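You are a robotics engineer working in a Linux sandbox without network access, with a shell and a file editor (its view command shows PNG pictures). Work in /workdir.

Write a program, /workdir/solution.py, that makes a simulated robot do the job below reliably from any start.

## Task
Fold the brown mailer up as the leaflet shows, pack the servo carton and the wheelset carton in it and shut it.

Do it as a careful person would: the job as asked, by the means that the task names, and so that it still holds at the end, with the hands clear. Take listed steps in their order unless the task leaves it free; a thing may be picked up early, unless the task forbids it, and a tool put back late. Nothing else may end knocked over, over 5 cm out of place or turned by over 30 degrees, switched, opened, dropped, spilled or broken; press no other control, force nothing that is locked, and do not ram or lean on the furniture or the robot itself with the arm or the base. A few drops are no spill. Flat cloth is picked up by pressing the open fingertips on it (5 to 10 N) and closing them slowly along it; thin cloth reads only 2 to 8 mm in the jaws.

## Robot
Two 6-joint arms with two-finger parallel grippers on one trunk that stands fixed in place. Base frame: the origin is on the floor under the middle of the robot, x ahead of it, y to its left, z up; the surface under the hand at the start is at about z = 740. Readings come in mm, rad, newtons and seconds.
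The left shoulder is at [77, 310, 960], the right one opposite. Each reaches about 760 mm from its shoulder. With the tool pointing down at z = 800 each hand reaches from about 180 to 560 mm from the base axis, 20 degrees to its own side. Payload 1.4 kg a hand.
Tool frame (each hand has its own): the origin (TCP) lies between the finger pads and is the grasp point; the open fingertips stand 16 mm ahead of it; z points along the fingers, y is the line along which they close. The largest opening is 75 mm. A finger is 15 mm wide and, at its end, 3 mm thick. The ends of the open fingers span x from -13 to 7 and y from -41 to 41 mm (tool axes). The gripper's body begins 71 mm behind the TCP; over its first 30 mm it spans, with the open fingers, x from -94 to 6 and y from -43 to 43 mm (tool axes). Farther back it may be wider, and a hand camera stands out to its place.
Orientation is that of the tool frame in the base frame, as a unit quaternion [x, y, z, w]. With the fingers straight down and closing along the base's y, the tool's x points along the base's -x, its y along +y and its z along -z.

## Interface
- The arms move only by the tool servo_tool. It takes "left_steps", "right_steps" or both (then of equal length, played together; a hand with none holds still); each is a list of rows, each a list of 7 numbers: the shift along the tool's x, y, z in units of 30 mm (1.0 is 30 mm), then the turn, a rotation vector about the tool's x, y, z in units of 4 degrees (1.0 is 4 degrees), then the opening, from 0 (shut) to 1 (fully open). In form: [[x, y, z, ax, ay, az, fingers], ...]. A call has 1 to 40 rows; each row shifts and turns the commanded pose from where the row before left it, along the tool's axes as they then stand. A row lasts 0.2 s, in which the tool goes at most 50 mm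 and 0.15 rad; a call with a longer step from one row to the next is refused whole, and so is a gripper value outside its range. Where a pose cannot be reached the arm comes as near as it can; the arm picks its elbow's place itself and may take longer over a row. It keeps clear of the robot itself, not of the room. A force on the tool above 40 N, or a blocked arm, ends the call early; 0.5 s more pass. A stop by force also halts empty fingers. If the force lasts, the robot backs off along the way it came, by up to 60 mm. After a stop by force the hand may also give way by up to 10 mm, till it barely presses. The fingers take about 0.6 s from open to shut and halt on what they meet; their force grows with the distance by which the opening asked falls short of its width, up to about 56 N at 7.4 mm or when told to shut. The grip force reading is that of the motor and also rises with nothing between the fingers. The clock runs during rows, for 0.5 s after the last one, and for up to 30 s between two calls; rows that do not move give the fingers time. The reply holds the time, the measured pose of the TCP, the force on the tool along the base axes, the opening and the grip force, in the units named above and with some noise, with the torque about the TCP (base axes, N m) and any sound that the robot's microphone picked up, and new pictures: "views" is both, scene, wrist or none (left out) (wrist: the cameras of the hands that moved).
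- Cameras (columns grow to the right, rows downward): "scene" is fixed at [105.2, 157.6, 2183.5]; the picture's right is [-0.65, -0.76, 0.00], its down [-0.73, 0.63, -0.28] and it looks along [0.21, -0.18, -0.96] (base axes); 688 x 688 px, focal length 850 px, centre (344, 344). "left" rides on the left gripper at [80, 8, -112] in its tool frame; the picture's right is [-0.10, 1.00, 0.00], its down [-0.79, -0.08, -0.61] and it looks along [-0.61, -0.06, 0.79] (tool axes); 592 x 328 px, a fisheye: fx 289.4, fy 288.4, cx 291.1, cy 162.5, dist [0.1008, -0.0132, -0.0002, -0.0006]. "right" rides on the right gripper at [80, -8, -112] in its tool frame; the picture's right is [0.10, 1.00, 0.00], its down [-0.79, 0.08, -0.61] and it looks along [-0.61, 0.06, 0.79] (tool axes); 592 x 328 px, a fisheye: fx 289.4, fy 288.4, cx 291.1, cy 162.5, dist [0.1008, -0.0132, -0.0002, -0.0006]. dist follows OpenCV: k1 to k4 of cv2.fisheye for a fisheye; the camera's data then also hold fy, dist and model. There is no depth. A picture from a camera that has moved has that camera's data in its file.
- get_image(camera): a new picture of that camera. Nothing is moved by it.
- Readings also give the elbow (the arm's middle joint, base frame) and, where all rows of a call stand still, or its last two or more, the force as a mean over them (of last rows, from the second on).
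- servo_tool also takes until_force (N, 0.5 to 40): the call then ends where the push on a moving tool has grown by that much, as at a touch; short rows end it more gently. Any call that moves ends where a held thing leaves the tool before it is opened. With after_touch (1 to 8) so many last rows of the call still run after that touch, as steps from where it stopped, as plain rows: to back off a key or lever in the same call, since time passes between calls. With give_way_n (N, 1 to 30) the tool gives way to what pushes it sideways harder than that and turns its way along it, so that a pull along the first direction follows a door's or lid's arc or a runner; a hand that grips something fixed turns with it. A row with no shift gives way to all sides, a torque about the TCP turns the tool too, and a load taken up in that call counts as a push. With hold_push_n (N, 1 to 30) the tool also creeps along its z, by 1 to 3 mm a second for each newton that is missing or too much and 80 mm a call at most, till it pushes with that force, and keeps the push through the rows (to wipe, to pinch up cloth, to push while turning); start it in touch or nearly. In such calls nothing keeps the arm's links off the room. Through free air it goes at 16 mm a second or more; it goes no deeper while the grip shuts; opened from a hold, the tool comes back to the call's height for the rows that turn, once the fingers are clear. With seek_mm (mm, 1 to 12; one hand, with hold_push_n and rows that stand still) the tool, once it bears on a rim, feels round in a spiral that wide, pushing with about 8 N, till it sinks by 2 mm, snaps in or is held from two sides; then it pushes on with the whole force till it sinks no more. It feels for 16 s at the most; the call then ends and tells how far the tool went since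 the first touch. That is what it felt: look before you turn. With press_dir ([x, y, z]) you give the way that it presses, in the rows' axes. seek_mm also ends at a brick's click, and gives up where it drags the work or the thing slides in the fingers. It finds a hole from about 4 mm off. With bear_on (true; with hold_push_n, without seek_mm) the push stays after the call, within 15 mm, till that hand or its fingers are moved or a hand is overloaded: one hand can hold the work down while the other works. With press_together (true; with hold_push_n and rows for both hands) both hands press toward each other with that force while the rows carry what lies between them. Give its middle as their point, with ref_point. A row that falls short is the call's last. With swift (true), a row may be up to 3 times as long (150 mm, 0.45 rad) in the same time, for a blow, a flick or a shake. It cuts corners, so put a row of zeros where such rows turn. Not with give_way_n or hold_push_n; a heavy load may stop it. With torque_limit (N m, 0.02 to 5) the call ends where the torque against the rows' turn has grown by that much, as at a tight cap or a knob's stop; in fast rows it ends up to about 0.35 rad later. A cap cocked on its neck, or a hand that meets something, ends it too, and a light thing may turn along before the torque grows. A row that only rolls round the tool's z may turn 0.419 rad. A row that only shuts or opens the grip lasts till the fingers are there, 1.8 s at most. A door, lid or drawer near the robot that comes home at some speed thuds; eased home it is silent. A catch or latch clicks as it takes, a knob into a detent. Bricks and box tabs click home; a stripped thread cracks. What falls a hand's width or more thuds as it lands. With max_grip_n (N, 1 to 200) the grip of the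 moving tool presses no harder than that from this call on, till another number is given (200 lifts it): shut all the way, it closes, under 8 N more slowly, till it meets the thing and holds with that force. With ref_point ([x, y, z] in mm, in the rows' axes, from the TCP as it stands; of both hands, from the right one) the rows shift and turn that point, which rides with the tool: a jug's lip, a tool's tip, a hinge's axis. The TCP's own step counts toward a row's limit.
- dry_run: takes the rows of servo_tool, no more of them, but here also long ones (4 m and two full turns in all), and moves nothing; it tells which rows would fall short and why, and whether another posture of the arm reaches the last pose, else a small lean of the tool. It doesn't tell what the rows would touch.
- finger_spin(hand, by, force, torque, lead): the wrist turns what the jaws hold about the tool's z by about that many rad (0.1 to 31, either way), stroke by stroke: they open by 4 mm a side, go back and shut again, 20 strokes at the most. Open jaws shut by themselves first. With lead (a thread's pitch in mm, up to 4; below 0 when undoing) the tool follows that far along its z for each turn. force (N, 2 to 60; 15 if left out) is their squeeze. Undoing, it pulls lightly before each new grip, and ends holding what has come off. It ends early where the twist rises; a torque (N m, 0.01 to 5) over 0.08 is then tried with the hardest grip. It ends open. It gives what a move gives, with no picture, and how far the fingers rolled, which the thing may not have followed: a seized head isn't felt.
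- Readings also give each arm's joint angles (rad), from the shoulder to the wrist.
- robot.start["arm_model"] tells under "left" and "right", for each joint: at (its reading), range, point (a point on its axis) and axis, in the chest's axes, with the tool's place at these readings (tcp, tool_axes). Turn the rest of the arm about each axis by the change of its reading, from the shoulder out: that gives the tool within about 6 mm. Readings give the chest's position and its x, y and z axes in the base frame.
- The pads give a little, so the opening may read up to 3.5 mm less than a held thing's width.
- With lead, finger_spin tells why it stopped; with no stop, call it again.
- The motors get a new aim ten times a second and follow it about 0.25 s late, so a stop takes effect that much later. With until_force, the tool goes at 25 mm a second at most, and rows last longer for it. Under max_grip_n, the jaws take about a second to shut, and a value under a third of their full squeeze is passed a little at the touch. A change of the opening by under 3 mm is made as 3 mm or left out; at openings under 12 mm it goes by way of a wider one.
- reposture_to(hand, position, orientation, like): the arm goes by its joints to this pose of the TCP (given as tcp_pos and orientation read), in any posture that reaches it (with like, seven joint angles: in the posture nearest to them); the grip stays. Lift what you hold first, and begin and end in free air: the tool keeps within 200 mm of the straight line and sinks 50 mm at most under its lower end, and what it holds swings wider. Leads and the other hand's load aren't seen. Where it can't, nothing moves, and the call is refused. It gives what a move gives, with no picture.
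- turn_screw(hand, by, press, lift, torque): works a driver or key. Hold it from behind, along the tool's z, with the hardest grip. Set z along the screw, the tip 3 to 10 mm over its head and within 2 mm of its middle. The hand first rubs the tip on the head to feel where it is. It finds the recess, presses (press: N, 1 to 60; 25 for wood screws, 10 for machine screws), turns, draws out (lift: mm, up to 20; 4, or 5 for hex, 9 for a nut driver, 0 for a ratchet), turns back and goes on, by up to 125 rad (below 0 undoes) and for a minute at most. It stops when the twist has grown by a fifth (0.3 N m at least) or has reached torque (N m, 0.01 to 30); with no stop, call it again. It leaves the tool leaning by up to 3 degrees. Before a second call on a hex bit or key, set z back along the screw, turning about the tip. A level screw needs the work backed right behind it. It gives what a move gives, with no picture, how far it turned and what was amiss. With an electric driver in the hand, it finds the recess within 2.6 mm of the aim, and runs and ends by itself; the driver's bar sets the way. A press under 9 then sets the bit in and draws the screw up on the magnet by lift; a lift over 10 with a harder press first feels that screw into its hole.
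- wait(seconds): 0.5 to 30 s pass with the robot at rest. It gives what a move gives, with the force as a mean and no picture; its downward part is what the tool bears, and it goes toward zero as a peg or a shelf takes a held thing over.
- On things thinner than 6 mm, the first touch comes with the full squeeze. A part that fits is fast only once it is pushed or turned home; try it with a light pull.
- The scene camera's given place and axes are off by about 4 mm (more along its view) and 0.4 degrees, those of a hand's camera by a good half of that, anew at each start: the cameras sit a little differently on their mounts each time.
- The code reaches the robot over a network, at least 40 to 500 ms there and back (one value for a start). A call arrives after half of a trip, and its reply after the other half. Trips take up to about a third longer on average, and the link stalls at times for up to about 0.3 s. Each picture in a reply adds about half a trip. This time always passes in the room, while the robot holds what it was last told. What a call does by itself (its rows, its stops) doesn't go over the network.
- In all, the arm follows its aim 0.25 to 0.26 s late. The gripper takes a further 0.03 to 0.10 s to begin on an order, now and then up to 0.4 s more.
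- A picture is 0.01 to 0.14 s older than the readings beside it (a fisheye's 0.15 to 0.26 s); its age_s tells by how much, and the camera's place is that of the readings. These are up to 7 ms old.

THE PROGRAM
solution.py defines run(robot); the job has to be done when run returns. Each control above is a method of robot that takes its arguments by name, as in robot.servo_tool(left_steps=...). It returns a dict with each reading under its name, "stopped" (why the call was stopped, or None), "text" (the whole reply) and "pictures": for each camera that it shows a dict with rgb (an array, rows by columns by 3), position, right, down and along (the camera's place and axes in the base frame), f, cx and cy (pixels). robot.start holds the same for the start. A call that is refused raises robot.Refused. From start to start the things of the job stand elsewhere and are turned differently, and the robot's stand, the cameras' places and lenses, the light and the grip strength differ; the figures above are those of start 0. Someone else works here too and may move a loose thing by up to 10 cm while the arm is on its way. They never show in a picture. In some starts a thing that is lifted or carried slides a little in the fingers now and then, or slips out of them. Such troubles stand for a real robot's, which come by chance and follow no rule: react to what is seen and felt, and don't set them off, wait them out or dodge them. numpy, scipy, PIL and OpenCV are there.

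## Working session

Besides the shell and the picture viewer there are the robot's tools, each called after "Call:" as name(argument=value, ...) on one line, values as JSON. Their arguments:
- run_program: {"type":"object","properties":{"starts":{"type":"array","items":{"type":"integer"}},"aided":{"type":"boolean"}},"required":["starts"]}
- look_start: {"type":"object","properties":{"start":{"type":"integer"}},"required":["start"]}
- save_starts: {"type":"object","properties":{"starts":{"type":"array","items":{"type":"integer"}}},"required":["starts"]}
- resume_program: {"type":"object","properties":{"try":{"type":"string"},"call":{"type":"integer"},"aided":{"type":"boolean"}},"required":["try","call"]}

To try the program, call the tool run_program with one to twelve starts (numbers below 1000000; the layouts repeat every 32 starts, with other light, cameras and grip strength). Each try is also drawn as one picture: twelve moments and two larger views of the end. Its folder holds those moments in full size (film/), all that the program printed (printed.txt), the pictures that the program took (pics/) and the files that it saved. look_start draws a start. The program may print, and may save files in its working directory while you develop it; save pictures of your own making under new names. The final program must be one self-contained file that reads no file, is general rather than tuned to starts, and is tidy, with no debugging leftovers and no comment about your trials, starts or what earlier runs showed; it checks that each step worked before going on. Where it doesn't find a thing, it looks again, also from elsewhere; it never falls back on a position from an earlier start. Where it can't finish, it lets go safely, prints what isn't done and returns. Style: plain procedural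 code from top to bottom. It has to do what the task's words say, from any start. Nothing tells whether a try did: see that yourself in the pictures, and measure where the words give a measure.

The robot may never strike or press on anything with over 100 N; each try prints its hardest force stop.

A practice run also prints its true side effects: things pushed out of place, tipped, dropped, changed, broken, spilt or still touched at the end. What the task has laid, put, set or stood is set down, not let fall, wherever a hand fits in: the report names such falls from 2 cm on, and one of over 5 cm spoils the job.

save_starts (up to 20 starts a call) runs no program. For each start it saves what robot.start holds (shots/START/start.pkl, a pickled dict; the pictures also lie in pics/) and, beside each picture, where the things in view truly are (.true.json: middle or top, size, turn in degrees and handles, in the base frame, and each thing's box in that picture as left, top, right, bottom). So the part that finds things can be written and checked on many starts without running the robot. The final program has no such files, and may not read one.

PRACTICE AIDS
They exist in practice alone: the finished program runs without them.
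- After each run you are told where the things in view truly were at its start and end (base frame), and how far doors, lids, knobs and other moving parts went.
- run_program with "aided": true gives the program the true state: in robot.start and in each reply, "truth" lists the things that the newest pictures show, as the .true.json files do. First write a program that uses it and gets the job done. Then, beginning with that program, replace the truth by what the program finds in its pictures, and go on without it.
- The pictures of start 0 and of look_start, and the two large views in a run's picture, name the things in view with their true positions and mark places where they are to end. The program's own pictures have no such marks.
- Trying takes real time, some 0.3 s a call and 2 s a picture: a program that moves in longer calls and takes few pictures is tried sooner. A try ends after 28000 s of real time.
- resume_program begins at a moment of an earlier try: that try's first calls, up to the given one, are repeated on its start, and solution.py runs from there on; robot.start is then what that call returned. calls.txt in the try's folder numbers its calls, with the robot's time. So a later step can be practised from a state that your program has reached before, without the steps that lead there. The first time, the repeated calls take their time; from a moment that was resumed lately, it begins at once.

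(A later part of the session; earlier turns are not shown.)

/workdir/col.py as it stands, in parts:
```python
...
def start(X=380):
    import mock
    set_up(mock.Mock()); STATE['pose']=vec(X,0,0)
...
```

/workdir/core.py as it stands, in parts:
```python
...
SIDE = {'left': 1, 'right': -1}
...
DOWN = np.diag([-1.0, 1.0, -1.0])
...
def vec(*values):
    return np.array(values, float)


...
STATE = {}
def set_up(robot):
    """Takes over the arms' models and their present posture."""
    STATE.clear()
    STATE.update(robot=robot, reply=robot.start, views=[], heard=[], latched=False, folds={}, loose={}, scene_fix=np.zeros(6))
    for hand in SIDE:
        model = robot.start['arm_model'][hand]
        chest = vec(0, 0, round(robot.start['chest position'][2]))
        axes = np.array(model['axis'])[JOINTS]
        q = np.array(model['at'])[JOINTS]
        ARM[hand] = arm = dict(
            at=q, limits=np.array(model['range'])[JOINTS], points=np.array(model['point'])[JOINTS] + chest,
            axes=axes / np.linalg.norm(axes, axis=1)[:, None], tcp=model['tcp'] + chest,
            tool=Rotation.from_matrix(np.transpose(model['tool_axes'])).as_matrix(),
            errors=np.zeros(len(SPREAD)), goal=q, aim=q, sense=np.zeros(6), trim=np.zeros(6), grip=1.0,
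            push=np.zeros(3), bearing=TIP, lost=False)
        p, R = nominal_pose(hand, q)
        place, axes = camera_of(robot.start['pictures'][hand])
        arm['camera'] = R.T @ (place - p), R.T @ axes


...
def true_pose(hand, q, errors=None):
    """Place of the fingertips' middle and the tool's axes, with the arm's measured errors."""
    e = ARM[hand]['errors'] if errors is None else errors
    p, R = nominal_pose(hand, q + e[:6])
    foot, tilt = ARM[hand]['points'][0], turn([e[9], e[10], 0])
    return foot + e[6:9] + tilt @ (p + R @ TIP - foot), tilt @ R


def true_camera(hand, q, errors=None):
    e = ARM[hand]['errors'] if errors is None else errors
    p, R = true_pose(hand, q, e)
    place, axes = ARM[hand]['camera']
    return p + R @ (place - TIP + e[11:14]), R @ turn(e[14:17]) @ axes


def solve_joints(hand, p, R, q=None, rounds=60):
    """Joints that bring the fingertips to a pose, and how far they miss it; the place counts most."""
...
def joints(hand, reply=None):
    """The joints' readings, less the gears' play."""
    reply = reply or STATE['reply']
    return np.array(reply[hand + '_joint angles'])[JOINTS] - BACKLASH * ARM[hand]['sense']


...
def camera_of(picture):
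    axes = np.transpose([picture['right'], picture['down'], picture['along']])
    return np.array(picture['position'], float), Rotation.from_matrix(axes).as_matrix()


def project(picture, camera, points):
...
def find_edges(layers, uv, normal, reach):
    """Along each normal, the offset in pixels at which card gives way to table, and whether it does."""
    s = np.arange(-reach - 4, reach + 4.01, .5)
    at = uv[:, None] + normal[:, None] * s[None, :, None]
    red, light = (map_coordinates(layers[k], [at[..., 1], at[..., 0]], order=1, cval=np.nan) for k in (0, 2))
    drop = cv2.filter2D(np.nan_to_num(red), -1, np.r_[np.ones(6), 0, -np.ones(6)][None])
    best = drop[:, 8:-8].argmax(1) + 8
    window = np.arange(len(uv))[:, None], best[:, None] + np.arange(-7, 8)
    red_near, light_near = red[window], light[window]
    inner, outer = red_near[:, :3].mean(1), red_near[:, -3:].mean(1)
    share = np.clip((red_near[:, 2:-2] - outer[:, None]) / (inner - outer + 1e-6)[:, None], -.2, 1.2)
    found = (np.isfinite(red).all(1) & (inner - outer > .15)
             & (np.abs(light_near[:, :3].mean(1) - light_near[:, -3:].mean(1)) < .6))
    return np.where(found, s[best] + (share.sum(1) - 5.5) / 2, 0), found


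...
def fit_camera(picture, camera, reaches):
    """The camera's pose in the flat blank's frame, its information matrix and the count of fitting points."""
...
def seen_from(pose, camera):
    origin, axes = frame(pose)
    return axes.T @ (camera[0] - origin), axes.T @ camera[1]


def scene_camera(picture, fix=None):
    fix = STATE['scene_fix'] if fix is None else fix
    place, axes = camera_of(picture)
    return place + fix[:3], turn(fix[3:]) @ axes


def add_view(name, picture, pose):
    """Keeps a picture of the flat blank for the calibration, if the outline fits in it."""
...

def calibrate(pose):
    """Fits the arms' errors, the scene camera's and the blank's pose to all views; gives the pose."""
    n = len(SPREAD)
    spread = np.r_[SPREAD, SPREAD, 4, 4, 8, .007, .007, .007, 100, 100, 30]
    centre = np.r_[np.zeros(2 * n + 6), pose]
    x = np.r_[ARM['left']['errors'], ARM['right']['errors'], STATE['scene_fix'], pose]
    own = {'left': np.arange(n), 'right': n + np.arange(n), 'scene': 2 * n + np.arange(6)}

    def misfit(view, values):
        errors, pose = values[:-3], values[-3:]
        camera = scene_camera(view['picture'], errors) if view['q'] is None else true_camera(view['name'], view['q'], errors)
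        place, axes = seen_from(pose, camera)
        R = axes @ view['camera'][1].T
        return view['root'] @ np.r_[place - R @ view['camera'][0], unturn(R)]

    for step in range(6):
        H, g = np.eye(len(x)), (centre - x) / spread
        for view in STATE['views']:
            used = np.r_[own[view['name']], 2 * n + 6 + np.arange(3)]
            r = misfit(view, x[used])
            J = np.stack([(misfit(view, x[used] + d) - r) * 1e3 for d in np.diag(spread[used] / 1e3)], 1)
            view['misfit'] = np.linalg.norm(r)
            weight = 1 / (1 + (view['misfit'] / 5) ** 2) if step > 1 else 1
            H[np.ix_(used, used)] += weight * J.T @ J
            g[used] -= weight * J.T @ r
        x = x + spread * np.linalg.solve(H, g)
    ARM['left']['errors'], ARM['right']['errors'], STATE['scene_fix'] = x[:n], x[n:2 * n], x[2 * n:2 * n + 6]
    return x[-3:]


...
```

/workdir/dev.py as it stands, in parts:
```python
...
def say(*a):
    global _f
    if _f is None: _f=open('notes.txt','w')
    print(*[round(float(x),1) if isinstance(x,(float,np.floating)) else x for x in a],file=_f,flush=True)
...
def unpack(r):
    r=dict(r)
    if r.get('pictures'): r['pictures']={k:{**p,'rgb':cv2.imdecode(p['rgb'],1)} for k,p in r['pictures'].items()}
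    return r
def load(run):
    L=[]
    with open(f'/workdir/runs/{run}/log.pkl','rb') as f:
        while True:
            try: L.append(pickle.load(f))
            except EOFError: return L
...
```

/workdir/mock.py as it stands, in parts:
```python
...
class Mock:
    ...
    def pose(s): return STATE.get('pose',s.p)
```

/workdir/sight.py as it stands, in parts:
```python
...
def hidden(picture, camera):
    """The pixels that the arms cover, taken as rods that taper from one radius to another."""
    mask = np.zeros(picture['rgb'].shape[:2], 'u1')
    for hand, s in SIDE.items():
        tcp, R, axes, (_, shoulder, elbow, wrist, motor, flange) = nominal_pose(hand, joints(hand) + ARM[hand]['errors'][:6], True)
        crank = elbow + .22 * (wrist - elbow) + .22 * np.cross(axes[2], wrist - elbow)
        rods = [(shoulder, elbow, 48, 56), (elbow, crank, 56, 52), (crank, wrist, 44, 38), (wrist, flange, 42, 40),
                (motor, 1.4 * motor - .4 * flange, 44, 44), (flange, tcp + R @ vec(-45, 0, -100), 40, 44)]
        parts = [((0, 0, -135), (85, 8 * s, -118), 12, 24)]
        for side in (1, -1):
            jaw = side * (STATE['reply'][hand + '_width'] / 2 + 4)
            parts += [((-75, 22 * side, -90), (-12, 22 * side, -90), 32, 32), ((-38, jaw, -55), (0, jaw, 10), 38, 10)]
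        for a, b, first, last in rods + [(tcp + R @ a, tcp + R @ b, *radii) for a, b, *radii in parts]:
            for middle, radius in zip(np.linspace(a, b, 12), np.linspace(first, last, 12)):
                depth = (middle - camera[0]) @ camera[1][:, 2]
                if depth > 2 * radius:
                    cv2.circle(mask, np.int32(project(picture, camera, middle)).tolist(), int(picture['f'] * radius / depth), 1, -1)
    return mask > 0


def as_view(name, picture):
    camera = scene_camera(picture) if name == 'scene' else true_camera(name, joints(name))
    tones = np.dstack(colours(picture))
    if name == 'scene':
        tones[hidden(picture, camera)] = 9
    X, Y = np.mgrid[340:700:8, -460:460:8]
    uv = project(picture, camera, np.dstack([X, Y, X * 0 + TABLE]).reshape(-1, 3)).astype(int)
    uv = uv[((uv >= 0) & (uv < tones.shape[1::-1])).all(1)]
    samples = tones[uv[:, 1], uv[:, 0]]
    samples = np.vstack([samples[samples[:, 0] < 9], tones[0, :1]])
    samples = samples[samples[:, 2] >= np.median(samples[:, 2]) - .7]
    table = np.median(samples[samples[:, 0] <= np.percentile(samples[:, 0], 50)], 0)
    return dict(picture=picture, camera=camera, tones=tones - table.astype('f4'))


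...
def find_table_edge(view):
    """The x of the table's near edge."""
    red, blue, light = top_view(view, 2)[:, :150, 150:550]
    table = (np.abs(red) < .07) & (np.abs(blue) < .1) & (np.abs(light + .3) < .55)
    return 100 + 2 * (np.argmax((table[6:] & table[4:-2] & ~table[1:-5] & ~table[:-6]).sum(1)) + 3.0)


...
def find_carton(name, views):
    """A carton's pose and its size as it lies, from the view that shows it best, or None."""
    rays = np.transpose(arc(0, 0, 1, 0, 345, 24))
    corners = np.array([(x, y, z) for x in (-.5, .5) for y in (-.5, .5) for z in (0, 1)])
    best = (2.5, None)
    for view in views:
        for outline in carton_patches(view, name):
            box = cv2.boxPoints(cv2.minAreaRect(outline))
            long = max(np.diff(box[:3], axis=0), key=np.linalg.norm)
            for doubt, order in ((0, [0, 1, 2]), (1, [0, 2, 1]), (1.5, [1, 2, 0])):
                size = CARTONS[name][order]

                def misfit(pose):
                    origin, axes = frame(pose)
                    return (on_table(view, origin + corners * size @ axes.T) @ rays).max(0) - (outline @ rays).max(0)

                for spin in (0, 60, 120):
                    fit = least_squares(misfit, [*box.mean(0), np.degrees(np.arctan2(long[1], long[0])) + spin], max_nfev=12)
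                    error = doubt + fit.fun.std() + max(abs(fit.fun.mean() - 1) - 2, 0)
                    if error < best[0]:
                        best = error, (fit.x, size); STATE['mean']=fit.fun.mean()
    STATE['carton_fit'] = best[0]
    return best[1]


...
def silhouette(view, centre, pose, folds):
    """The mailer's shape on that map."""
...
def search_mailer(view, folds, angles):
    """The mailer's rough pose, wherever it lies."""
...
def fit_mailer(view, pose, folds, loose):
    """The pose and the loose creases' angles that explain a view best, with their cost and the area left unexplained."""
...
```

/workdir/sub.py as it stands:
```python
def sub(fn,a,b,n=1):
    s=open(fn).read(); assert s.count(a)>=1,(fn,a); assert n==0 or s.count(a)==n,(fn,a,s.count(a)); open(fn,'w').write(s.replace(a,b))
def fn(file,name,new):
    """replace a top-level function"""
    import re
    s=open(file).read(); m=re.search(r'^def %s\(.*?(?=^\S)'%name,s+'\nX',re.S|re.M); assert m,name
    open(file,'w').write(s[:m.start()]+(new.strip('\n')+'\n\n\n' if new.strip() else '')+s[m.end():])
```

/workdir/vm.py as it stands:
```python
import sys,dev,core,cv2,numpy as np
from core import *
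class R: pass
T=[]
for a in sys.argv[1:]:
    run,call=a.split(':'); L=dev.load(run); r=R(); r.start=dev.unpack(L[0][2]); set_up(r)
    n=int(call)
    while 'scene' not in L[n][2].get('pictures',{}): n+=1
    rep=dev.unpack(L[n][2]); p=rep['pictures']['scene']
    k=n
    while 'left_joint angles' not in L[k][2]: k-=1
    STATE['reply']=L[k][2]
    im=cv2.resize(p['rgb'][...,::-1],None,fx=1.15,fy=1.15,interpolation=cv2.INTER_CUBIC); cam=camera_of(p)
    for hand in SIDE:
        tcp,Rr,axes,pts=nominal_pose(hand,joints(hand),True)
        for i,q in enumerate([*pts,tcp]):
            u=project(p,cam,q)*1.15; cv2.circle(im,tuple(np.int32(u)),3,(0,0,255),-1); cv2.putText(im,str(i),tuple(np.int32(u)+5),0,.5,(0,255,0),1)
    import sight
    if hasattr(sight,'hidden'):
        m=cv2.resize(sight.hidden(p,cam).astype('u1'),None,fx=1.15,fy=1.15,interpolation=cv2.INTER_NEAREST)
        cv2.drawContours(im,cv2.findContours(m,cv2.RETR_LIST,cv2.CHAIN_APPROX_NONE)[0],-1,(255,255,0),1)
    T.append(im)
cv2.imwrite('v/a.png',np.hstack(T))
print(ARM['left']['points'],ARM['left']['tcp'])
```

View /workdir/v/a.png

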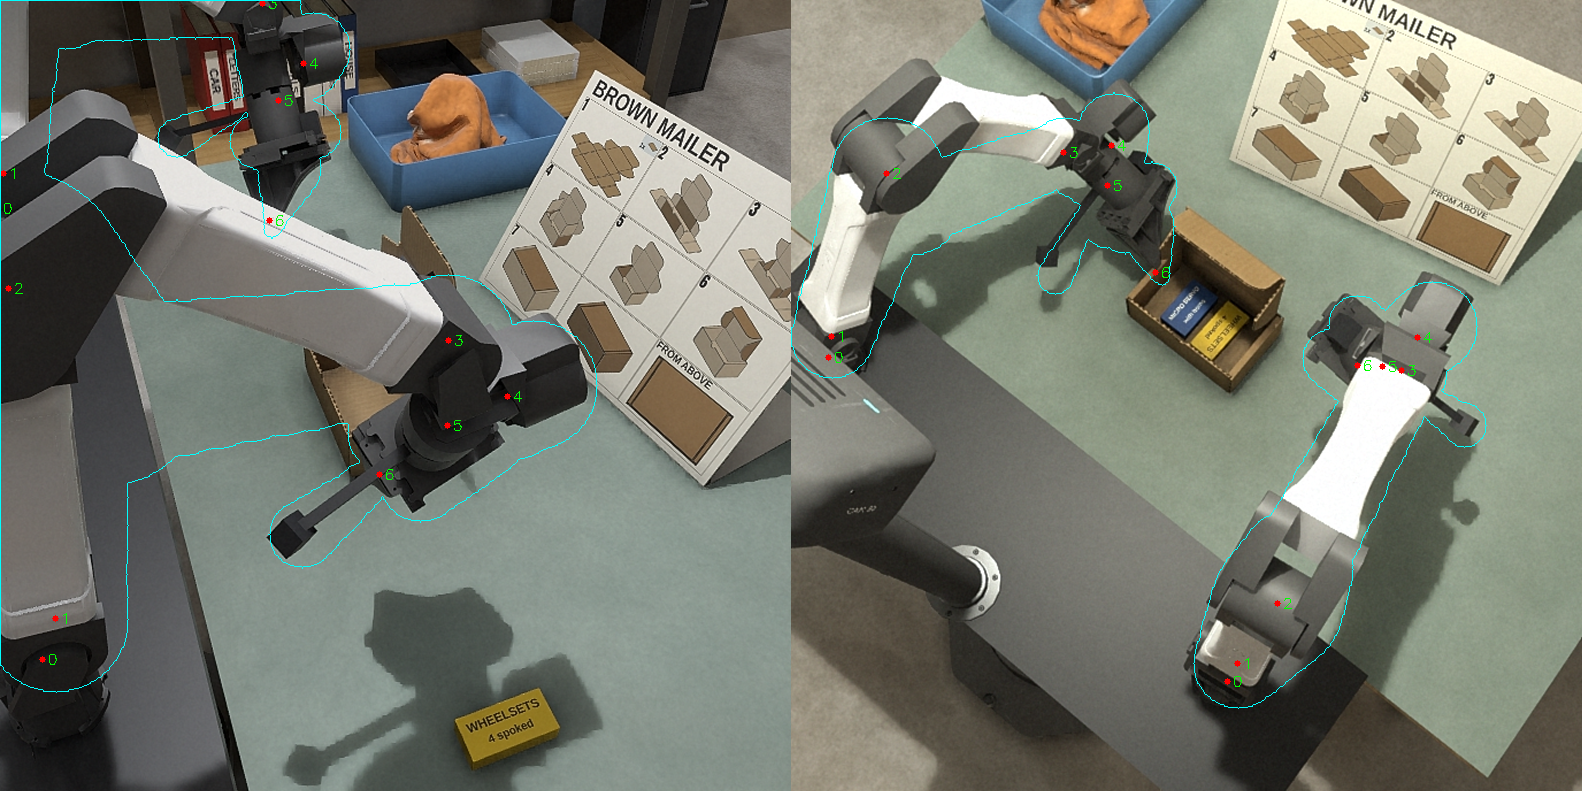

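```bash
cd /workdir && python3 - <<'E'
from sub import *
sub('sight.py','elbow + .22 * (wrist - elbow) + .22 * np.cross(axes[2], wrist - elbow)','elbow + .2 * (wrist - elbow) + .3 * np.cross(wrist - elbow, axes[2])')
E
python3 vm.py 057_start8:399 057_start19:596 >/dev/null
```

```text
(no output)
```

View /workdir/v/a.png

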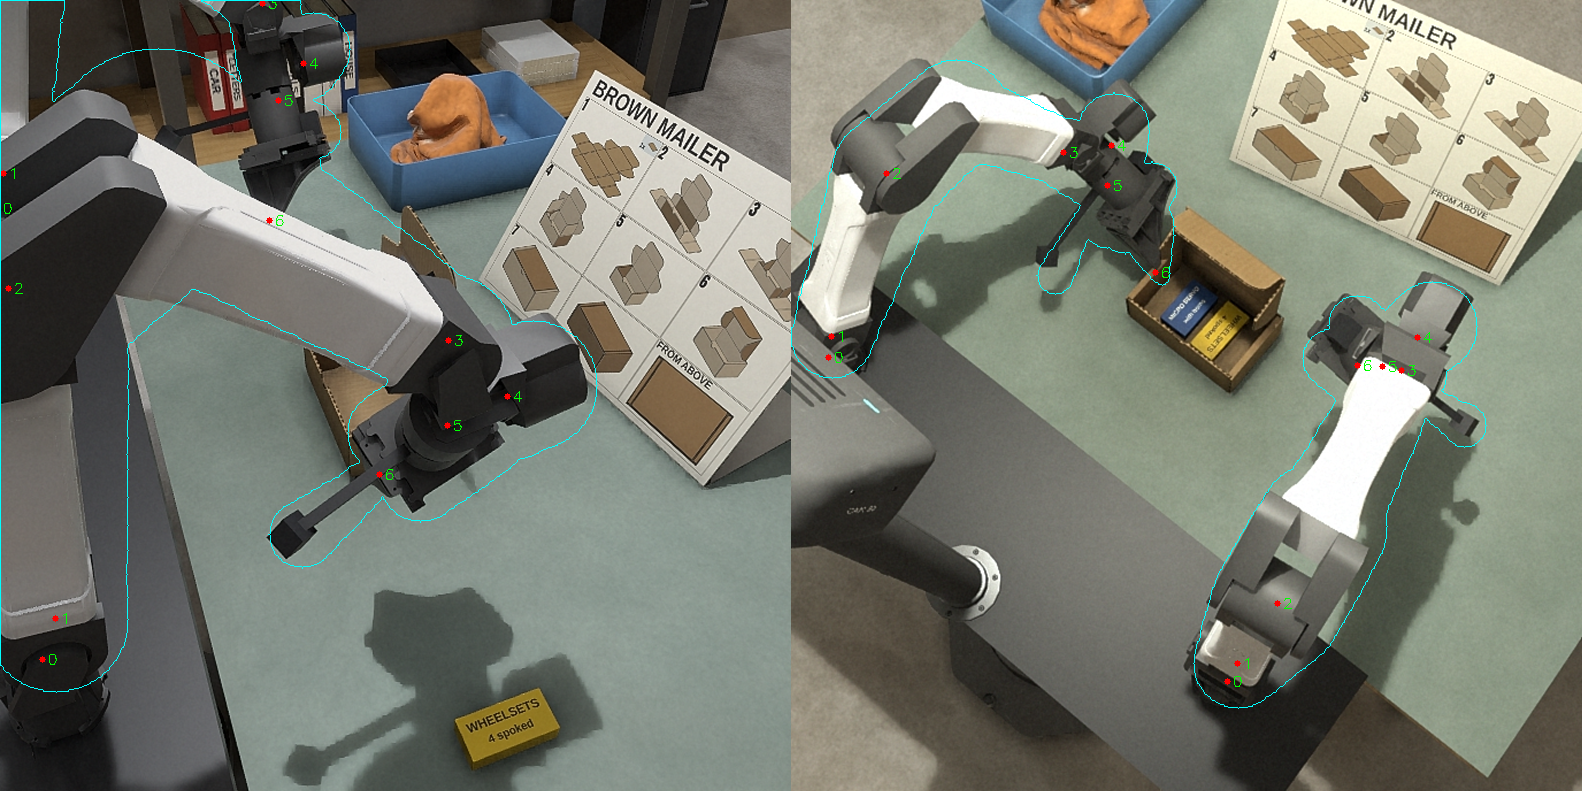

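```bash
cd /workdir && cat > tone.py <<'E'
import pickle,glob,json,sys,numpy as np,cv2,core,sight
from core import *
class R: pass
out=[]
for d in sorted(glob.glob('shots/*'),key=lambda s:int(s.split('/')[1])):
    r=R(); r.start=pickle.load(open(d+'/start.pkl','rb')); set_up(r); STATE['edge']=100
    T=json.load(open(d+'/pics/000_scene.true.json')); T=T if isinstance(T,list) else T.get('things') or T.get('truth')
    m=[x for x in T if x['name']=='brown mailer']
    if not m: print(d,'no mailer'); continue
    m=m[0]; pose=np.array([*m['centre'][:2],m['yaw']+90]); row=[]
    for name,p in r.start['pictures'].items():
        cam=camera_of(p); view=dict(picture=p,camera=cam); c=np.round(pose[:2])
        sil=sight.silhouette(view,c,pose,{}); X,Y=np.mgrid[-380:380,-380:380]+c.reshape(2,1,1)
        uv=project(p,cam,np.dstack([X,Y,X*0+740.])); rgb=p['rgb'].astype('f4')
        if name=='scene': rgb[sight.hidden(p,cam)]=0
        im=cv2.remap(rgb,uv[...,0].astype('f4'),uv[...,1].astype('f4'),cv2.INTER_NEAREST)
        k=31 if name=='scene' else 61
        card=im[cv2.erode(sil,np.ones((k,k)))>0]; tab=im[(cv2.dilate(sil,np.ones((k,k)))==0)&(X>340)&(X<600)&(abs(Y)<420)]
        card=card[(card[:,0]>card[:,2]*1.1)&(card[:,1]>50)]; tab=tab[(tab[:,1]>50)&(tab[:,1]>=tab[:,0]*.95)]
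        if len(card)<1500 or len(tab)<1500: continue
        f=lambda a:np.median(a[a[:,1]>=np.percentile(a[:,1],50)],0)+3
        a,b=f(card),f(tab); out.append((d[6:],name,a-3,b-3,np.log(a[0]/a[1]/b[0]*b[1]),np.log(a[2]/a[1]/b[2]*b[1]),np.log(a.mean()/b.mean())))
for kind in ('scene','hand'):
    o=sorted([x for x in out if (x[1]=='scene')==(kind=='scene')],key=lambda x:x[4]); print(kind,len(o))
    for x in o[:9]+o[len(o)//2:len(o)//2+1]+o[-3:]: print(x[0],x[1],x[2],x[3],'%.3f %.3f %.2f'%x[4:])
E
python3 tone.py
```

```text
scene 91
2059 scene [255. 217. 164.] [203. 214. 197.] 0.211 -0.194 0.03
23 scene [237. 199. 149.] [192. 202. 184.] 0.222 -0.192 0.01
2001 scene [220. 183. 136.] [180. 188. 171.] 0.224 -0.198 0.00
2058 scene [229. 174. 112.] [179. 172. 138.] 0.231 -0.215 0.05
2034 scene [242. 197. 147.] [195. 201. 181.] 0.233 -0.184 0.02
22 scene [194. 157. 110.] [153. 157. 138.] 0.233 -0.221 0.03
2010 scene [220. 195. 147.] [177. 199. 182.] 0.234 -0.190 0.01
15 scene [217. 173. 115.] [176. 178. 146.] 0.234 -0.205 0.01
2005 scene [221. 181. 132.] [178. 185. 164.] 0.235 -0.191 0.01
25 scene [177. 150. 105.] [126. 137. 118.] 0.244 -0.202 0.12
2056 scene [152. 125.  88.] [129. 138. 122.] 0.257 -0.221 -0.06
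2047 scene [137. 112.  77.] [115. 123. 107.] 0.262 -0.227 -0.06
27 scene [157. 126.  90.] [124. 131. 116.] 0.269 -0.208 0.01
hand 184
26 left [255. 253. 187.] [246. 255. 233.] 0.043 -0.209 -0.05
2012 left [255. 241. 169.] [250. 249. 210.] 0.052 -0.182 -0.06
2005 right [255. 228. 165.] [224. 238. 209.] 0.170 -0.190 -0.03
2009 left [244. 214. 163.] [183. 196. 178.] 0.197 -0.173 0.11
2001 left [241. 206. 156.] [197. 207. 188.] 0.204 -0.179 0.02
2001 right [237. 209. 156.] [200. 217. 196.] 0.204 -0.187 -0.02
2034 left [254. 214. 158.] [194. 202. 181.] 0.209 -0.190 0.08
2002 left [246. 215. 162.] [193. 209. 189.] 0.211 -0.179 0.05
2009 right [228. 203. 156.] [172. 190. 176.] 0.212 -0.184 0.09
2019 left [228. 183. 129.] [184. 189. 165.] 0.243 -0.209 0.00
2023 right [207. 174. 130.] [165. 180. 165.] 0.256 -0.200 0.00
2056 right [190. 159. 115.] [148. 161. 145.] 0.258 -0.214 0.02
2053 left [196. 170. 131.] [157. 177. 166.] 0.258 -0.192 -0.01
```

```bash
cd /workdir && cat > ed.py <<'E'
import sys,dev,core,sight,numpy as np,cv2,itertools
from core import *
class R: pass
def feature(a,b,th):
    def find_edges(layers, uv, normal, reach):
        L=[(a*layers[0]-b*layers[1])*.15/th,None,layers[2]]
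        return orig(L,uv,normal,reach)
    return find_edges
orig=core.find_edges
for run in sys.argv[1:]:
    L=dev.load(run)[:18]
    for a,b,th in ((1,0,.15),(.5,.8,.13),(.5,.5,.1),(0,1,.12)):
        core.find_edges=feature(a,b,th)
        r=R(); r.start=dev.unpack(L[0][2]); set_up(r); cnt=[]; pose=None
        for name,kw,rep in L[1:]:
            rep=dev.unpack(rep)
            if name=='servo_tool': STATE['reply']=rep
            for k,p in rep.get('pictures',{}).items():
                if k=='scene' and pose is None:
                    v=sight.as_view(k,p); STATE['edge']=sight.find_table_edge(v)
                    if a==1: P=sight.fit_mailer(v,sight.search_mailer(v,{},range(0,360,4)),{},{})['pose']
                    pose=P; cnt.append(add_view(k,p,pose))
                elif k!='scene': cnt.append(add_view(k,p,pose))
        c=calibrate(pose); t=[true_pose(h,solve_joints(h,vec(400,60*SIDE[h],780),DOWN)[0],np.zeros(17))[0]-vec(400,60*SIDE[h],780)+[*(c-pose)[:2],0] for h in SIDE]
        print(run[4:],(a,b),cnt,[round(float(v['misfit'])) for v in STATE['views']],*t)
E
python3 ed.py 057_start26 057_start13 057_start8 057_start18 057_start19 057_start29 056_start2 056_start11 056_start21
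```

```text
start26 (1, 0) [340, 90, 21, 102, 105, 91, 211, 168, 123, 165, 188, 51] [0, 3, 4, 5, 4, 4] [-5.5 -1.2  0. ] [-2.2  0.9  3.3]
start26 (0.5, 0.8) [367, 210, 123, 178, 183, 156, 218, 174, 124, 165, 193, 200] [1, 2, 4, 7, 2, 6, 3, 5, 5, 4, 4, 2] [-0.2 -3.4  2.5] [-2.1  1.1  3.1]
start26 (0.5, 0.5) [367, 209, 122, 178, 183, 156, 218, 174, 124, 165, 193, 197] [1, 2, 4, 7, 2, 6, 3, 5, 5, 4, 4, 2] [-0.2 -3.3  2.6] [-2.1  1.1  3.1]
start26 (0, 1) [365, 209, 125, 178, 183, 154, 217, 173, 124, 165, 192, 200] [1, 2, 4, 7, 2, 6, 3, 4, 5, 4, 4, 2] [-0.1 -3.5  2. ] [-2.1  1.2  2.9]
start13 (1, 0) [289, 154, 157, 150, 134, 121, 165, 123, 106, 140, 145] [1, 4, 4, 5, 4, 7, 47, 3, 3, 7] [1.1 6.9 3.1] [ 3.3 20.1  2.7]
start13 (0.5, 0.8) [338, 155, 198, 151, 133, 125, 167, 59, 107, 141, 145] [1, 4, 4, 5, 4, 7, 39, 1, 13] [2.3 7.1 2.8] [ 6.  18.3  0.6]
start13 (0.5, 0.5) [338, 155, 198, 151, 133, 124, 167, 127, 107, 140, 146] [1, 4, 4, 5, 4, 7, 46, 3, 3, 7] [1.1 7.  2.9] [ 3.4 20.2  2.5]
start13 (0, 1) [336, 154, 195, 150, 133, 123, 165, 39, 106, 139, 144] [1, 4, 4, 5, 4, 7, 39, 1, 13] [2.4 7.1 2.6] [ 6.2 18.3  0.4]
start8 (1, 0) [370, 214, 180, 134, 169, 187, 189, 145, 155, 159, 156] [1, 2, 5, 8, 4, 5, 4, 4, 3, 3, 6] [1.8 1.3 2.4] [ 2.6 -2.9  4.1]
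start8 (0.5, 0.8) [371, 216, 181, 135, 170, 188, 192, 145, 155, 160, 159] [1, 2, 6, 7, 4, 5, 4, 4, 3, 3, 5] [1.8 1.3 2.2] [ 2.7 -2.8  4. ]
start8 (0.5, 0.5) [371, 216, 181, 135, 169, 187, 193, 145, 155, 160, 159] [1, 2, 6, 7, 4, 5, 4, 4, 3, 3, 5] [1.8 1.3 2.2] [ 2.7 -2.9  4. ]
start8 (0, 1) [368, 214, 181, 135, 169, 185, 191, 145, 154, 158, 158] [1, 2, 6, 7, 4, 5, 4, 4, 3, 3, 5] [1.8 1.2 1.9] [ 2.8 -2.7  3.8]
start18 (1, 0) [331, 178, 114, 116, 185, 123, 215, 178, 220, 173, 175] [1, 3, 6, 4, 3, 4, 2, 8, 8, 4, 4] [ 4.6 -9.5  3.3] [ 3.8 -3.   2.5]
start18 (0.5, 0.8) [348, 179, 120, 117, 186, 141, 220, 181, 221, 173, 180] [2, 3, 6, 4, 3, 4, 2, 8, 8, 4, 4] [ 4.6 -9.6  2.9] [ 3.8 -2.9  2.2]
start18 (0.5, 0.5) [349, 179, 120, 118, 186, 141, 220, 181, 221, 173, 179] [2, 3, 6, 4, 3, 4, 2, 8, 8, 4, 4] [ 4.6 -9.6  3. ] [ 3.8 -2.9  2.3]
start18 (0, 1) [343, 176, 75, 118, 183, 141, 217, 178, 212, 171, 178] [2, 2, 3, 2, 5, 2, 8, 8, 4, 4] [ 4.5 -9.5  2.2] [ 3.9 -3.1  2. ]
start19 (1, 0) [367, 171, 157, 143, 141, 141, 198, 166, 151, 161, 146] [1, 2, 4, 5, 3, 4, 5, 7, 7, 3, 8] [ -5.2 -21.    0.5] [ -8.  -11.9   3.9]
start19 (0.5, 0.8) [368, 172, 157, 143, 139, 141, 201, 166, 148, 162, 147] [0, 2, 4, 5, 3, 4, 4, 7, 7, 3, 8] [ -5.1 -21.    0.3] [ -8.  -11.9   3.8]
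start19 (0.5, 0.5) [369, 173, 157, 144, 142, 142, 201, 166, 147, 162, 147] [0, 2, 4, 5, 3, 4, 4, 7, 7, 3, 8] [ -5.1 -21.    0.4] [ -8.  -11.9   3.8]
start19 (0, 1) [365, 170, 154, 141, 141, 141, 199, 164, 137, 162, 146] [0, 2, 4, 5, 3, 4, 5, 7, 7, 3, 8] [ -5.1 -21.1   0.1] [ -8.  -12.    3.6]
start29 (1, 0) [364, 169, 135, 138, 162, 151, 208, 177, 120, 166, 176] [2, 3, 6, 10, 7, 4, 5, 6, 5, 5, 8] [ 1.2 -8.3  4.8] [0.5 4.6 6.5]
start29 (0.5, 0.8) [370, 168, 137, 140, 164, 151, 208, 177, 121, 168, 178] [2, 3, 6, 10, 7, 4, 5, 5, 5, 5, 8] [ 1.1 -8.3  4.4] [0.5 4.6 6.3]
start29 (0.5, 0.5) [370, 168, 137, 140, 163, 151, 208, 177, 121, 168, 180] [2, 3, 7, 10, 7, 4, 5, 5, 5, 5, 8] [ 1.1 -8.3  4.5] [0.5 4.6 6.3]
start29 (0, 1) [366, 166, 135, 137, 158, 150, 206, 177, 123, 166, 177] [2, 3, 6, 10, 7, 4, 5, 5, 5, 5, 8] [ 1.  -8.3  4.2] [0.4 4.6 6. ]
start2 (1, 0) [308, 169, 136, 130, 160, 151, 168, 104, 135, 152, 156] [1, 2, 10, 8, 5, 4, 3, 5, 2, 6] [-0.2 -1.9  4.3] [ 1.5 -3.3  3. ]
start2 (0.5, 0.8) [315, 183, 160, 131, 160, 165, 170, 118, 135, 156, 158] [0, 2, 10, 8, 5, 4, 4, 3, 6, 3, 5] [-0.  -1.9  3.9] [ 1.2 -3.6  2.8]
start2 (0.5, 0.5) [315, 178, 156, 131, 160, 165, 170, 118, 134, 156, 158] [0, 2, 10, 8, 5, 4, 4, 3, 6, 3, 5] [-0.1 -1.9  4. ] [ 1.2 -3.6  2.9]
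start2 (0, 1) [308, 187, 162, 129, 160, 166, 169, 117, 131, 154, 155] [0, 2, 10, 8, 5, 4, 4, 3, 6, 3, 5] [-0.1 -1.8  3.7] [ 1.1 -3.5  2.6]
start11 (1, 0) [321, 177, 134, 106, 177, 149, 208, 163, 202, 152, 146] [1, 11, 4, 4, 3, 3, 5, 11, 5, 2] [ -2.5 -15.4   1.3] [-8.8 -9.1  8.8]
start11 (0.5, 0.8) [352, 179, 60, 106, 178, 153, 220, 163, 194, 155, 150] [1, 4, 3, 8, 3, 4, 11, 5, 2] [  2.  -14.8  -3.4] [-8.3 -9.2  8.6]
start11 (0.5, 0.5) [351, 179, 29, 106, 177, 152, 220, 163, 197, 155, 150] [1, 4, 3, 7, 3, 4, 11, 5, 2] [  2.  -14.8  -3.4] [-8.3 -9.2  8.7]
start11 (0, 1) [348, 177, 49, 106, 176, 153, 219, 161, 178, 153, 150] [1, 3, 3, 8, 3, 4, 11, 5, 2] [  2.  -14.8  -3.6] [-8.3 -9.1  8.5]
start21 (1, 0) [240, 169, 119, 121, 193, 125, 203, 174, 141, 139, 203] [1, 5, 4, 6, 2, 3, 3, 8, 6, 3, 7] [ 5.  -2.1  2.2] [2.1 7.9 4.1]
start21 (0.5, 0.8) [241, 170, 128, 123, 197, 133, 201, 190, 140, 140, 200] [1, 5, 4, 6, 2, 3, 3, 7, 6, 3, 7] [ 5.  -2.2  2.1] [2.  7.8 3.9]
start21 (0.5, 0.5) [238, 170, 128, 123, 196, 133, 201, 191, 141, 139, 200] [1, 5, 4, 6, 2, 3, 3, 8, 6, 3, 7] [ 5.1 -2.2  2.2] [2.1 7.9 3.9]
start21 (0, 1) [232, 169, 124, 121, 193, 131, 199, 182, 140, 141, 195] [1, 5, 5, 5, 2, 3, 3, 7, 6, 3, 7] [ 5.  -2.2  1.9] [2.  7.9 3.7]
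```

```bash
cd /workdir && python3 - <<'E'
from sub import *
sub('core.py','''    red, light = (map_coordinates(layers[k], [at[..., 1], at[..., 0]], order=1, cval=np.nan) for k in (0, 2))
    drop = cv2.filter2D(np.nan_to_num(red), -1, np.r_[np.ones(6), 0, -np.ones(6)][None])''','''    red, blue, light = (map_coordinates(layer, [at[..., 1], at[..., 0]], order=1, cval=np.nan) for layer in layers)
    brown = red - blue
    drop = cv2.filter2D(np.nan_to_num(brown), -1, np.r_[np.ones(6), 0, -np.ones(6)][None])''')
sub('core.py','''    red_near, light_near = red[window], light[window]
    inner, outer = red_near[:, :3].mean(1), red_near[:, -3:].mean(1)
    share = np.clip((red_near[:, 2:-2] - outer[:, None]) / (inner - outer + 1e-6)[:, None], -.2, 1.2)
    found = (np.isfinite(red).all(1) & (inner - outer > .15)''','''    brown_near, light_near = brown[window], light[window]
    inner, outer = brown_near[:, :3].mean(1), brown_near[:, -3:].mean(1)
    share = np.clip((brown_near[:, 2:-2] - outer[:, None]) / (inner - outer + 1e-6)[:, None], -.2, 1.2)
    found = (np.isfinite(brown).all(1) & (inner - outer > .18)''')
fn('core.py','add_view','''def fit_views(shots, pose, reaches):
    """The cameras' poses over the flat blank, for those (camera, picture, joints) in which its outline fits."""
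    views = []
    for name, picture, q in shots:
        camera = scene_camera(picture) if q is None else true_camera(name, q)
        camera, information, count = fit_camera(picture, seen_from(pose, camera), (12, 8, 4, 3, 3) if q is None else reaches)
        say('view', name, count)
        if count > 100:
            spread = np.linalg.inv(information + 1e-6 * np.eye(6)) + np.diag([.5] * 3 + [.002] * 3) ** 2
            views.append(dict(name=name, q=q, picture=picture, camera=camera, root=np.linalg.cholesky(np.linalg.inv(spread)).T))
    return views
''')
sub('core.py','def calibrate(pose):','def calibrate(views, pose):')
sub('core.py',"for view in STATE['views']:","for view in views:")
sub('core.py',"views=[], heard=[], latched=False, folds={}, loose={},","heard=[], latched=False, folds={}, meant={}, loose={},")
sub('sight.py','''    return dict(picture=picture, camera=camera, tones=tones - table.astype('f4'))
''','''    tones -= table.astype('f4')
    glare = (picture['rgb'][..., 0] > 248) & (tones[..., 1] > -.3)
    tones[glare, 0] = np.maximum(tones[glare, 0], -1.15 * tones[glare, 1])
    return dict(picture=picture, camera=camera, tones=tones)
''')
E
cat > ed.py <<'E'
import sys,dev,core,sight,numpy as np,cv2,itertools
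from core import *
class R: pass
for run in sys.argv[1:]:
    L=dev.load(run)[:18]; cnt=[]; core.say=lambda *a:cnt.append(a[2])
    r=R(); r.start=dev.unpack(L[0][2]); set_up(r); shots=[]; pose=None
    for name,kw,rep in L[1:]:
        rep=dev.unpack(rep)
        if name=='servo_tool': STATE['reply']=rep
        for k,p in rep.get('pictures',{}).items():
            if k=='scene' and pose is None:
                v=sight.as_view(k,p); STATE['edge']=sight.find_table_edge(v)
                pose=P=sight.fit_mailer(v,sight.search_mailer(v,{},range(0,360,4)),{},{})['pose']; shots.append((k,p,None))
            elif k!='scene' and len(shots)<11: shots.append((k,p,joints(k)))
    for reaches in ((40, 30, 25, 15, 8, 4, 3, 3),(15,8,4,3,3),(8,4,3,3)):
        cnt.clear(); views=fit_views(shots,pose,reaches); pose=calibrate(views,pose)
        t=[true_pose(h,solve_joints(h,vec(400,60*SIDE[h],780),DOWN)[0],np.zeros(17))[0]-vec(400,60*SIDE[h],780)+[*(pose-P)[:2],0] for h in SIDE]
        print(run[4:],cnt,[round(float(v['misfit'])) for v in views],*t)
E
python3 ed.py 057_start26 057_start13 056_start13 057_start18 057_start29 056_start2 056_start11 056_start21
```

```text
start26 [368, 211, 123, 178, 184, 156, 219, 175, 126, 165, 194] [1, 2, 4, 7, 2, 5, 3, 5, 5, 4, 4] [-0.3 -3.2  2.7] [-2.1  1.1  3.1]
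start26 [368, 211, 123, 178, 184, 156, 219, 175, 126, 165, 194] [1, 2, 4, 7, 2, 5, 3, 5, 5, 4, 4] [-0.3 -3.2  2.7] [-2.1  1.1  3.1]
start26 [368, 211, 123, 178, 184, 156, 219, 175, 126, 165, 194] [1, 2, 4, 7, 2, 5, 3, 5, 5, 4, 4] [-0.3 -3.2  2.7] [-2.1  1.1  3.1]
start13 [339, 156, 198, 151, 133, 125, 167, 51, 107, 141, 147] [1, 4, 4, 4, 4, 8, 11, 11, 6, 43] [3.3 7.1 2.8] [20.9 14.1 -1.2]
start13 [339, 156, 198, 151, 133, 125, 166, 127, 107, 141, 147] [1, 4, 4, 5, 4, 7, 33, 11, 25, 7, 18] [2.1 7.  2.9] [ 8.  19.2 -0.5]
start13 [339, 156, 198, 151, 133, 126, 166, 128, 107, 141, 147] [1, 4, 4, 5, 4, 7, 33, 11, 25, 7, 18] [2.1 6.9 2.7] [ 8.  19.2 -0.5]
start13 [338, 163, 194, 152, 135, 133, 166, 38, 111, 141, 146] [1, 3, 7, 5, 5, 4, 10, 8, 6, 45] [3.8 6.7 2.1] [21.5 14.4 -1.2]
start13 [338, 163, 194, 152, 135, 133, 166, 124, 111, 141, 146] [1, 3, 7, 5, 5, 4, 30, 13, 20, 9, 22] [2.6 6.6 2.2] [ 9.8 18.3 -1.8]
start13 [338, 163, 194, 152, 135, 134, 166, 125, 111, 141, 146] [1, 3, 7, 5, 5, 4, 30, 13, 20, 9, 22] [2.6 6.6 2.2] [ 9.8 18.3 -1.8]
start18 [349, 179, 120, 117, 186, 141, 220, 181, 221, 173, 180] [2, 3, 6, 4, 3, 4, 2, 8, 8, 4, 4] [ 4.6 -9.6  3. ] [ 3.8 -2.9  2.3]
start18 [349, 179, 120, 117, 186, 141, 220, 181, 221, 173, 180] [2, 3, 6, 4, 3, 4, 2, 8, 8, 4, 4] [ 4.6 -9.6  3. ] [ 3.8 -2.9  2.3]
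start18 [349, 179, 120, 117, 186, 141, 220, 181, 221, 173, 180] [2, 3, 6, 4, 3, 4, 2, 8, 8, 4, 4] [ 4.6 -9.6  3. ] [ 3.8 -2.9  2.3]
start29 [370, 168, 138, 140, 164, 152, 208, 177, 121, 168, 180] [2, 3, 7, 10, 7, 4, 5, 5, 5, 5, 8] [ 1.1 -8.3  4.5] [0.5 4.6 6.3]
start29 [370, 168, 138, 140, 164, 152, 208, 177, 121, 168, 180] [2, 3, 7, 10, 7, 4, 5, 5, 5, 5, 8] [ 1.1 -8.3  4.5] [0.5 4.6 6.3]
start29 [370, 168, 138, 140, 164, 152, 208, 177, 121, 168, 180] [2, 3, 7, 10, 7, 4, 5, 5, 5, 5, 8] [ 1.1 -8.3  4.5] [0.5 4.6 6.3]
start2 [315, 187, 160, 132, 160, 166, 170, 119, 134, 156, 158] [0, 2, 10, 8, 5, 4, 4, 3, 6, 3, 5] [-0.  -1.8  4. ] [ 1.1 -3.6  2.9]
start2 [315, 186, 160, 132, 160, 166, 170, 119, 134, 156, 158] [0, 2, 10, 8, 5, 4, 4, 3, 6, 3, 5] [-0.  -1.8  4. ] [ 1.1 -3.6  2.9]
start2 [315, 187, 160, 132, 160, 166, 170, 120, 134, 156, 158] [0, 2, 10, 8, 5, 4, 4, 3, 6, 3, 5] [-0.  -1.8  4. ] [ 1.1 -3.6  2.9]
start11 [351, 179, 16, 106, 179, 152, 221, 163, 194, 155, 150] [1, 7, 2, 4, 10, 3, 4, 11, 5, 2] [  2.4 -14.4  -1.5] [-8.1 -9.4  8.7]
start11 [351, 179, 136, 106, 179, 152, 221, 163, 197, 155, 150] [1, 10, 9, 5, 7, 5, 4, 5, 11, 5, 2] [  0.6 -15.6  -0.3] [-8.4 -9.2  8.7]
start11 [351, 179, 136, 106, 179, 152, 221, 163, 196, 155, 150] [1, 10, 8, 5, 7, 5, 4, 5, 11, 5, 2] [  0.6 -15.6  -0.3] [-8.4 -9.2  8.7]
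start21 [240, 170, 128, 80, 197, 133, 202, 191, 142, 139, 203] [1, 6, 3, 3, 3, 3, 8, 6, 3, 7] [ 4.3 -1.6  2.6] [2.1 8.  4. ]
start21 [241, 170, 128, 123, 197, 133, 202, 191, 142, 139, 203] [1, 5, 4, 6, 2, 3, 3, 8, 6, 3, 7] [ 5.1 -2.2  2.2] [2.1 7.9 3.9]
start21 [241, 170, 128, 123, 197, 133, 202, 191, 142, 139, 203] [1, 5, 4, 6, 2, 3, 3, 8, 6, 3, 7] [ 5.  -2.2  2.2] [2.1 7.9 3.9]
```

```bash
cd /workdir && cat >> ed.py <<'E'
T=[]
for v in views:
    if v['name']=='scene': continue
    p=v['picture']; im=p['rgb'][...,::-1].copy()
    for cam,col in ((v['camera'],(0,255,0)),(seen_from(pose,true_camera(v['name'],v['q'])),(0,0,255))):
        for u in project(p,cam,RIM): cv2.circle(im,tuple(np.int32(u*16)),12,col,-1,cv2.LINE_AA,4)
    cv2.putText(im,'%s %.0f'%(v['name'],v['misfit']),(3,18),0,.6,(255,0,0),2); T.append(im); print(v['name'],np.degrees(v['q']),p.get('age_s'))
T=T[-6:]; cv2.imwrite('v/a.png',np.vstack([np.hstack(T[i:i+3]) for i in (0,3)]))
print(np.degrees(ARM['right']['errors'][:6]),ARM['right']['errors'][6:]/SPREAD[6:])
E
python3 ed.py 057_start13; grep -n "" runs/057_start13/calls.txt | head -20; head -5 runs/057_start13/notes.txt
```

```text
start13 [339, 156, 198, 151, 133, 125, 167, 51, 107, 141, 147] [1, 4, 4, 4, 4, 8, 11, 11, 6, 43] [3.3 7.1 2.8] [20.9 14.1 -1.2]
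start13 [339, 156, 198, 151, 133, 125, 166, 127, 107, 141, 147] [1, 4, 4, 5, 4, 7, 33, 11, 25, 7, 18] [2.1 7.  2.9] [ 8.  19.2 -0.5]
start13 [339, 156, 198, 151, 133, 126, 166, 128, 107, 141, 147] [1, 4, 4, 5, 4, 7, 33, 11, 25, 7, 18] [2.1 6.9 2.7] [ 8.  19.2 -0.5]
left [42.9 61.8 32.7 70.  89.9  2.6] 0.251
left [ 53.2  36.8  90.8  28.8  95.6 -77.8] 0.243
left [29.2 72.5 29.9 67.9 55.6 17.1] 0.227
left [ 33.2  30.6 105.2  14.9  86.7  94. ] 0.241
left [ 56.9  69.4  31.   68.6 124.5 -18.8] 0.231
right [32.3 62.2 31.8 81.5 90.1 -8.2] 0.185
right [ 40.3  18.9 118.1  18.6  90.9 -89.6] 0.184
right [17.2 71.7 31.9 81.2 56.6 -4.2] 0.172
right [ 15.4  21.3 119.   12.4  77.9  78.4] 0.17
right [ 47.8  44.8  78.2  48.7 123.7 -24.9] 0.163
[-0.3  1.  -1.2  5.9  1.   2.4] [ 2.2 -0.4  0.2  0.7  0.3  0.6  1.3  2.4 -0.7  1.3 -0.2]
1:1 5.8 s servo_tool
2:2 6.0 s get_image
3:3 13.0 s servo_tool
4:4 17.0 s servo_tool
5:5 23.4 s servo_tool
6:6 27.7 s servo_tool
7:7 35.2 s servo_tool
8:8 42.2 s servo_tool
9:9 48.0 s servo_tool
10:10 53.0 s servo_tool
11:11 58.1 s servo_tool
12:12 63.3 s servo_tool
13:13 70.0 s servo_tool
14:14 76.6 s servo_tool
15:15 76.7 s get_image
16:16 77.2 s get_image
17:17 81.6 s servo_tool
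18:18 81.8 s get_image
19:19 83.6 s servo_tool
20:20 84.6 s servo_tool
15 look [ 441.   -63.5 -150.3] err [-2.  -8.5  0.7] cost -96586 wrong 27 []  | 
cal [ 433.5  -60.7 -151.5] 268.0 [1.1, 6.6, 1.8, 3.9, 3.7, 4.3, 49.2, 1.9, 1.3, 4.0]
18 82 hover [428.7 244.9 -48.5] [426.7 247.2 -48.6] MISS 17.4
21 89 took 43.1 11.2
25 94 put 43.1 l [-187.2 -419.8    9.8] f [-0.8  0.1 -1.3]
```

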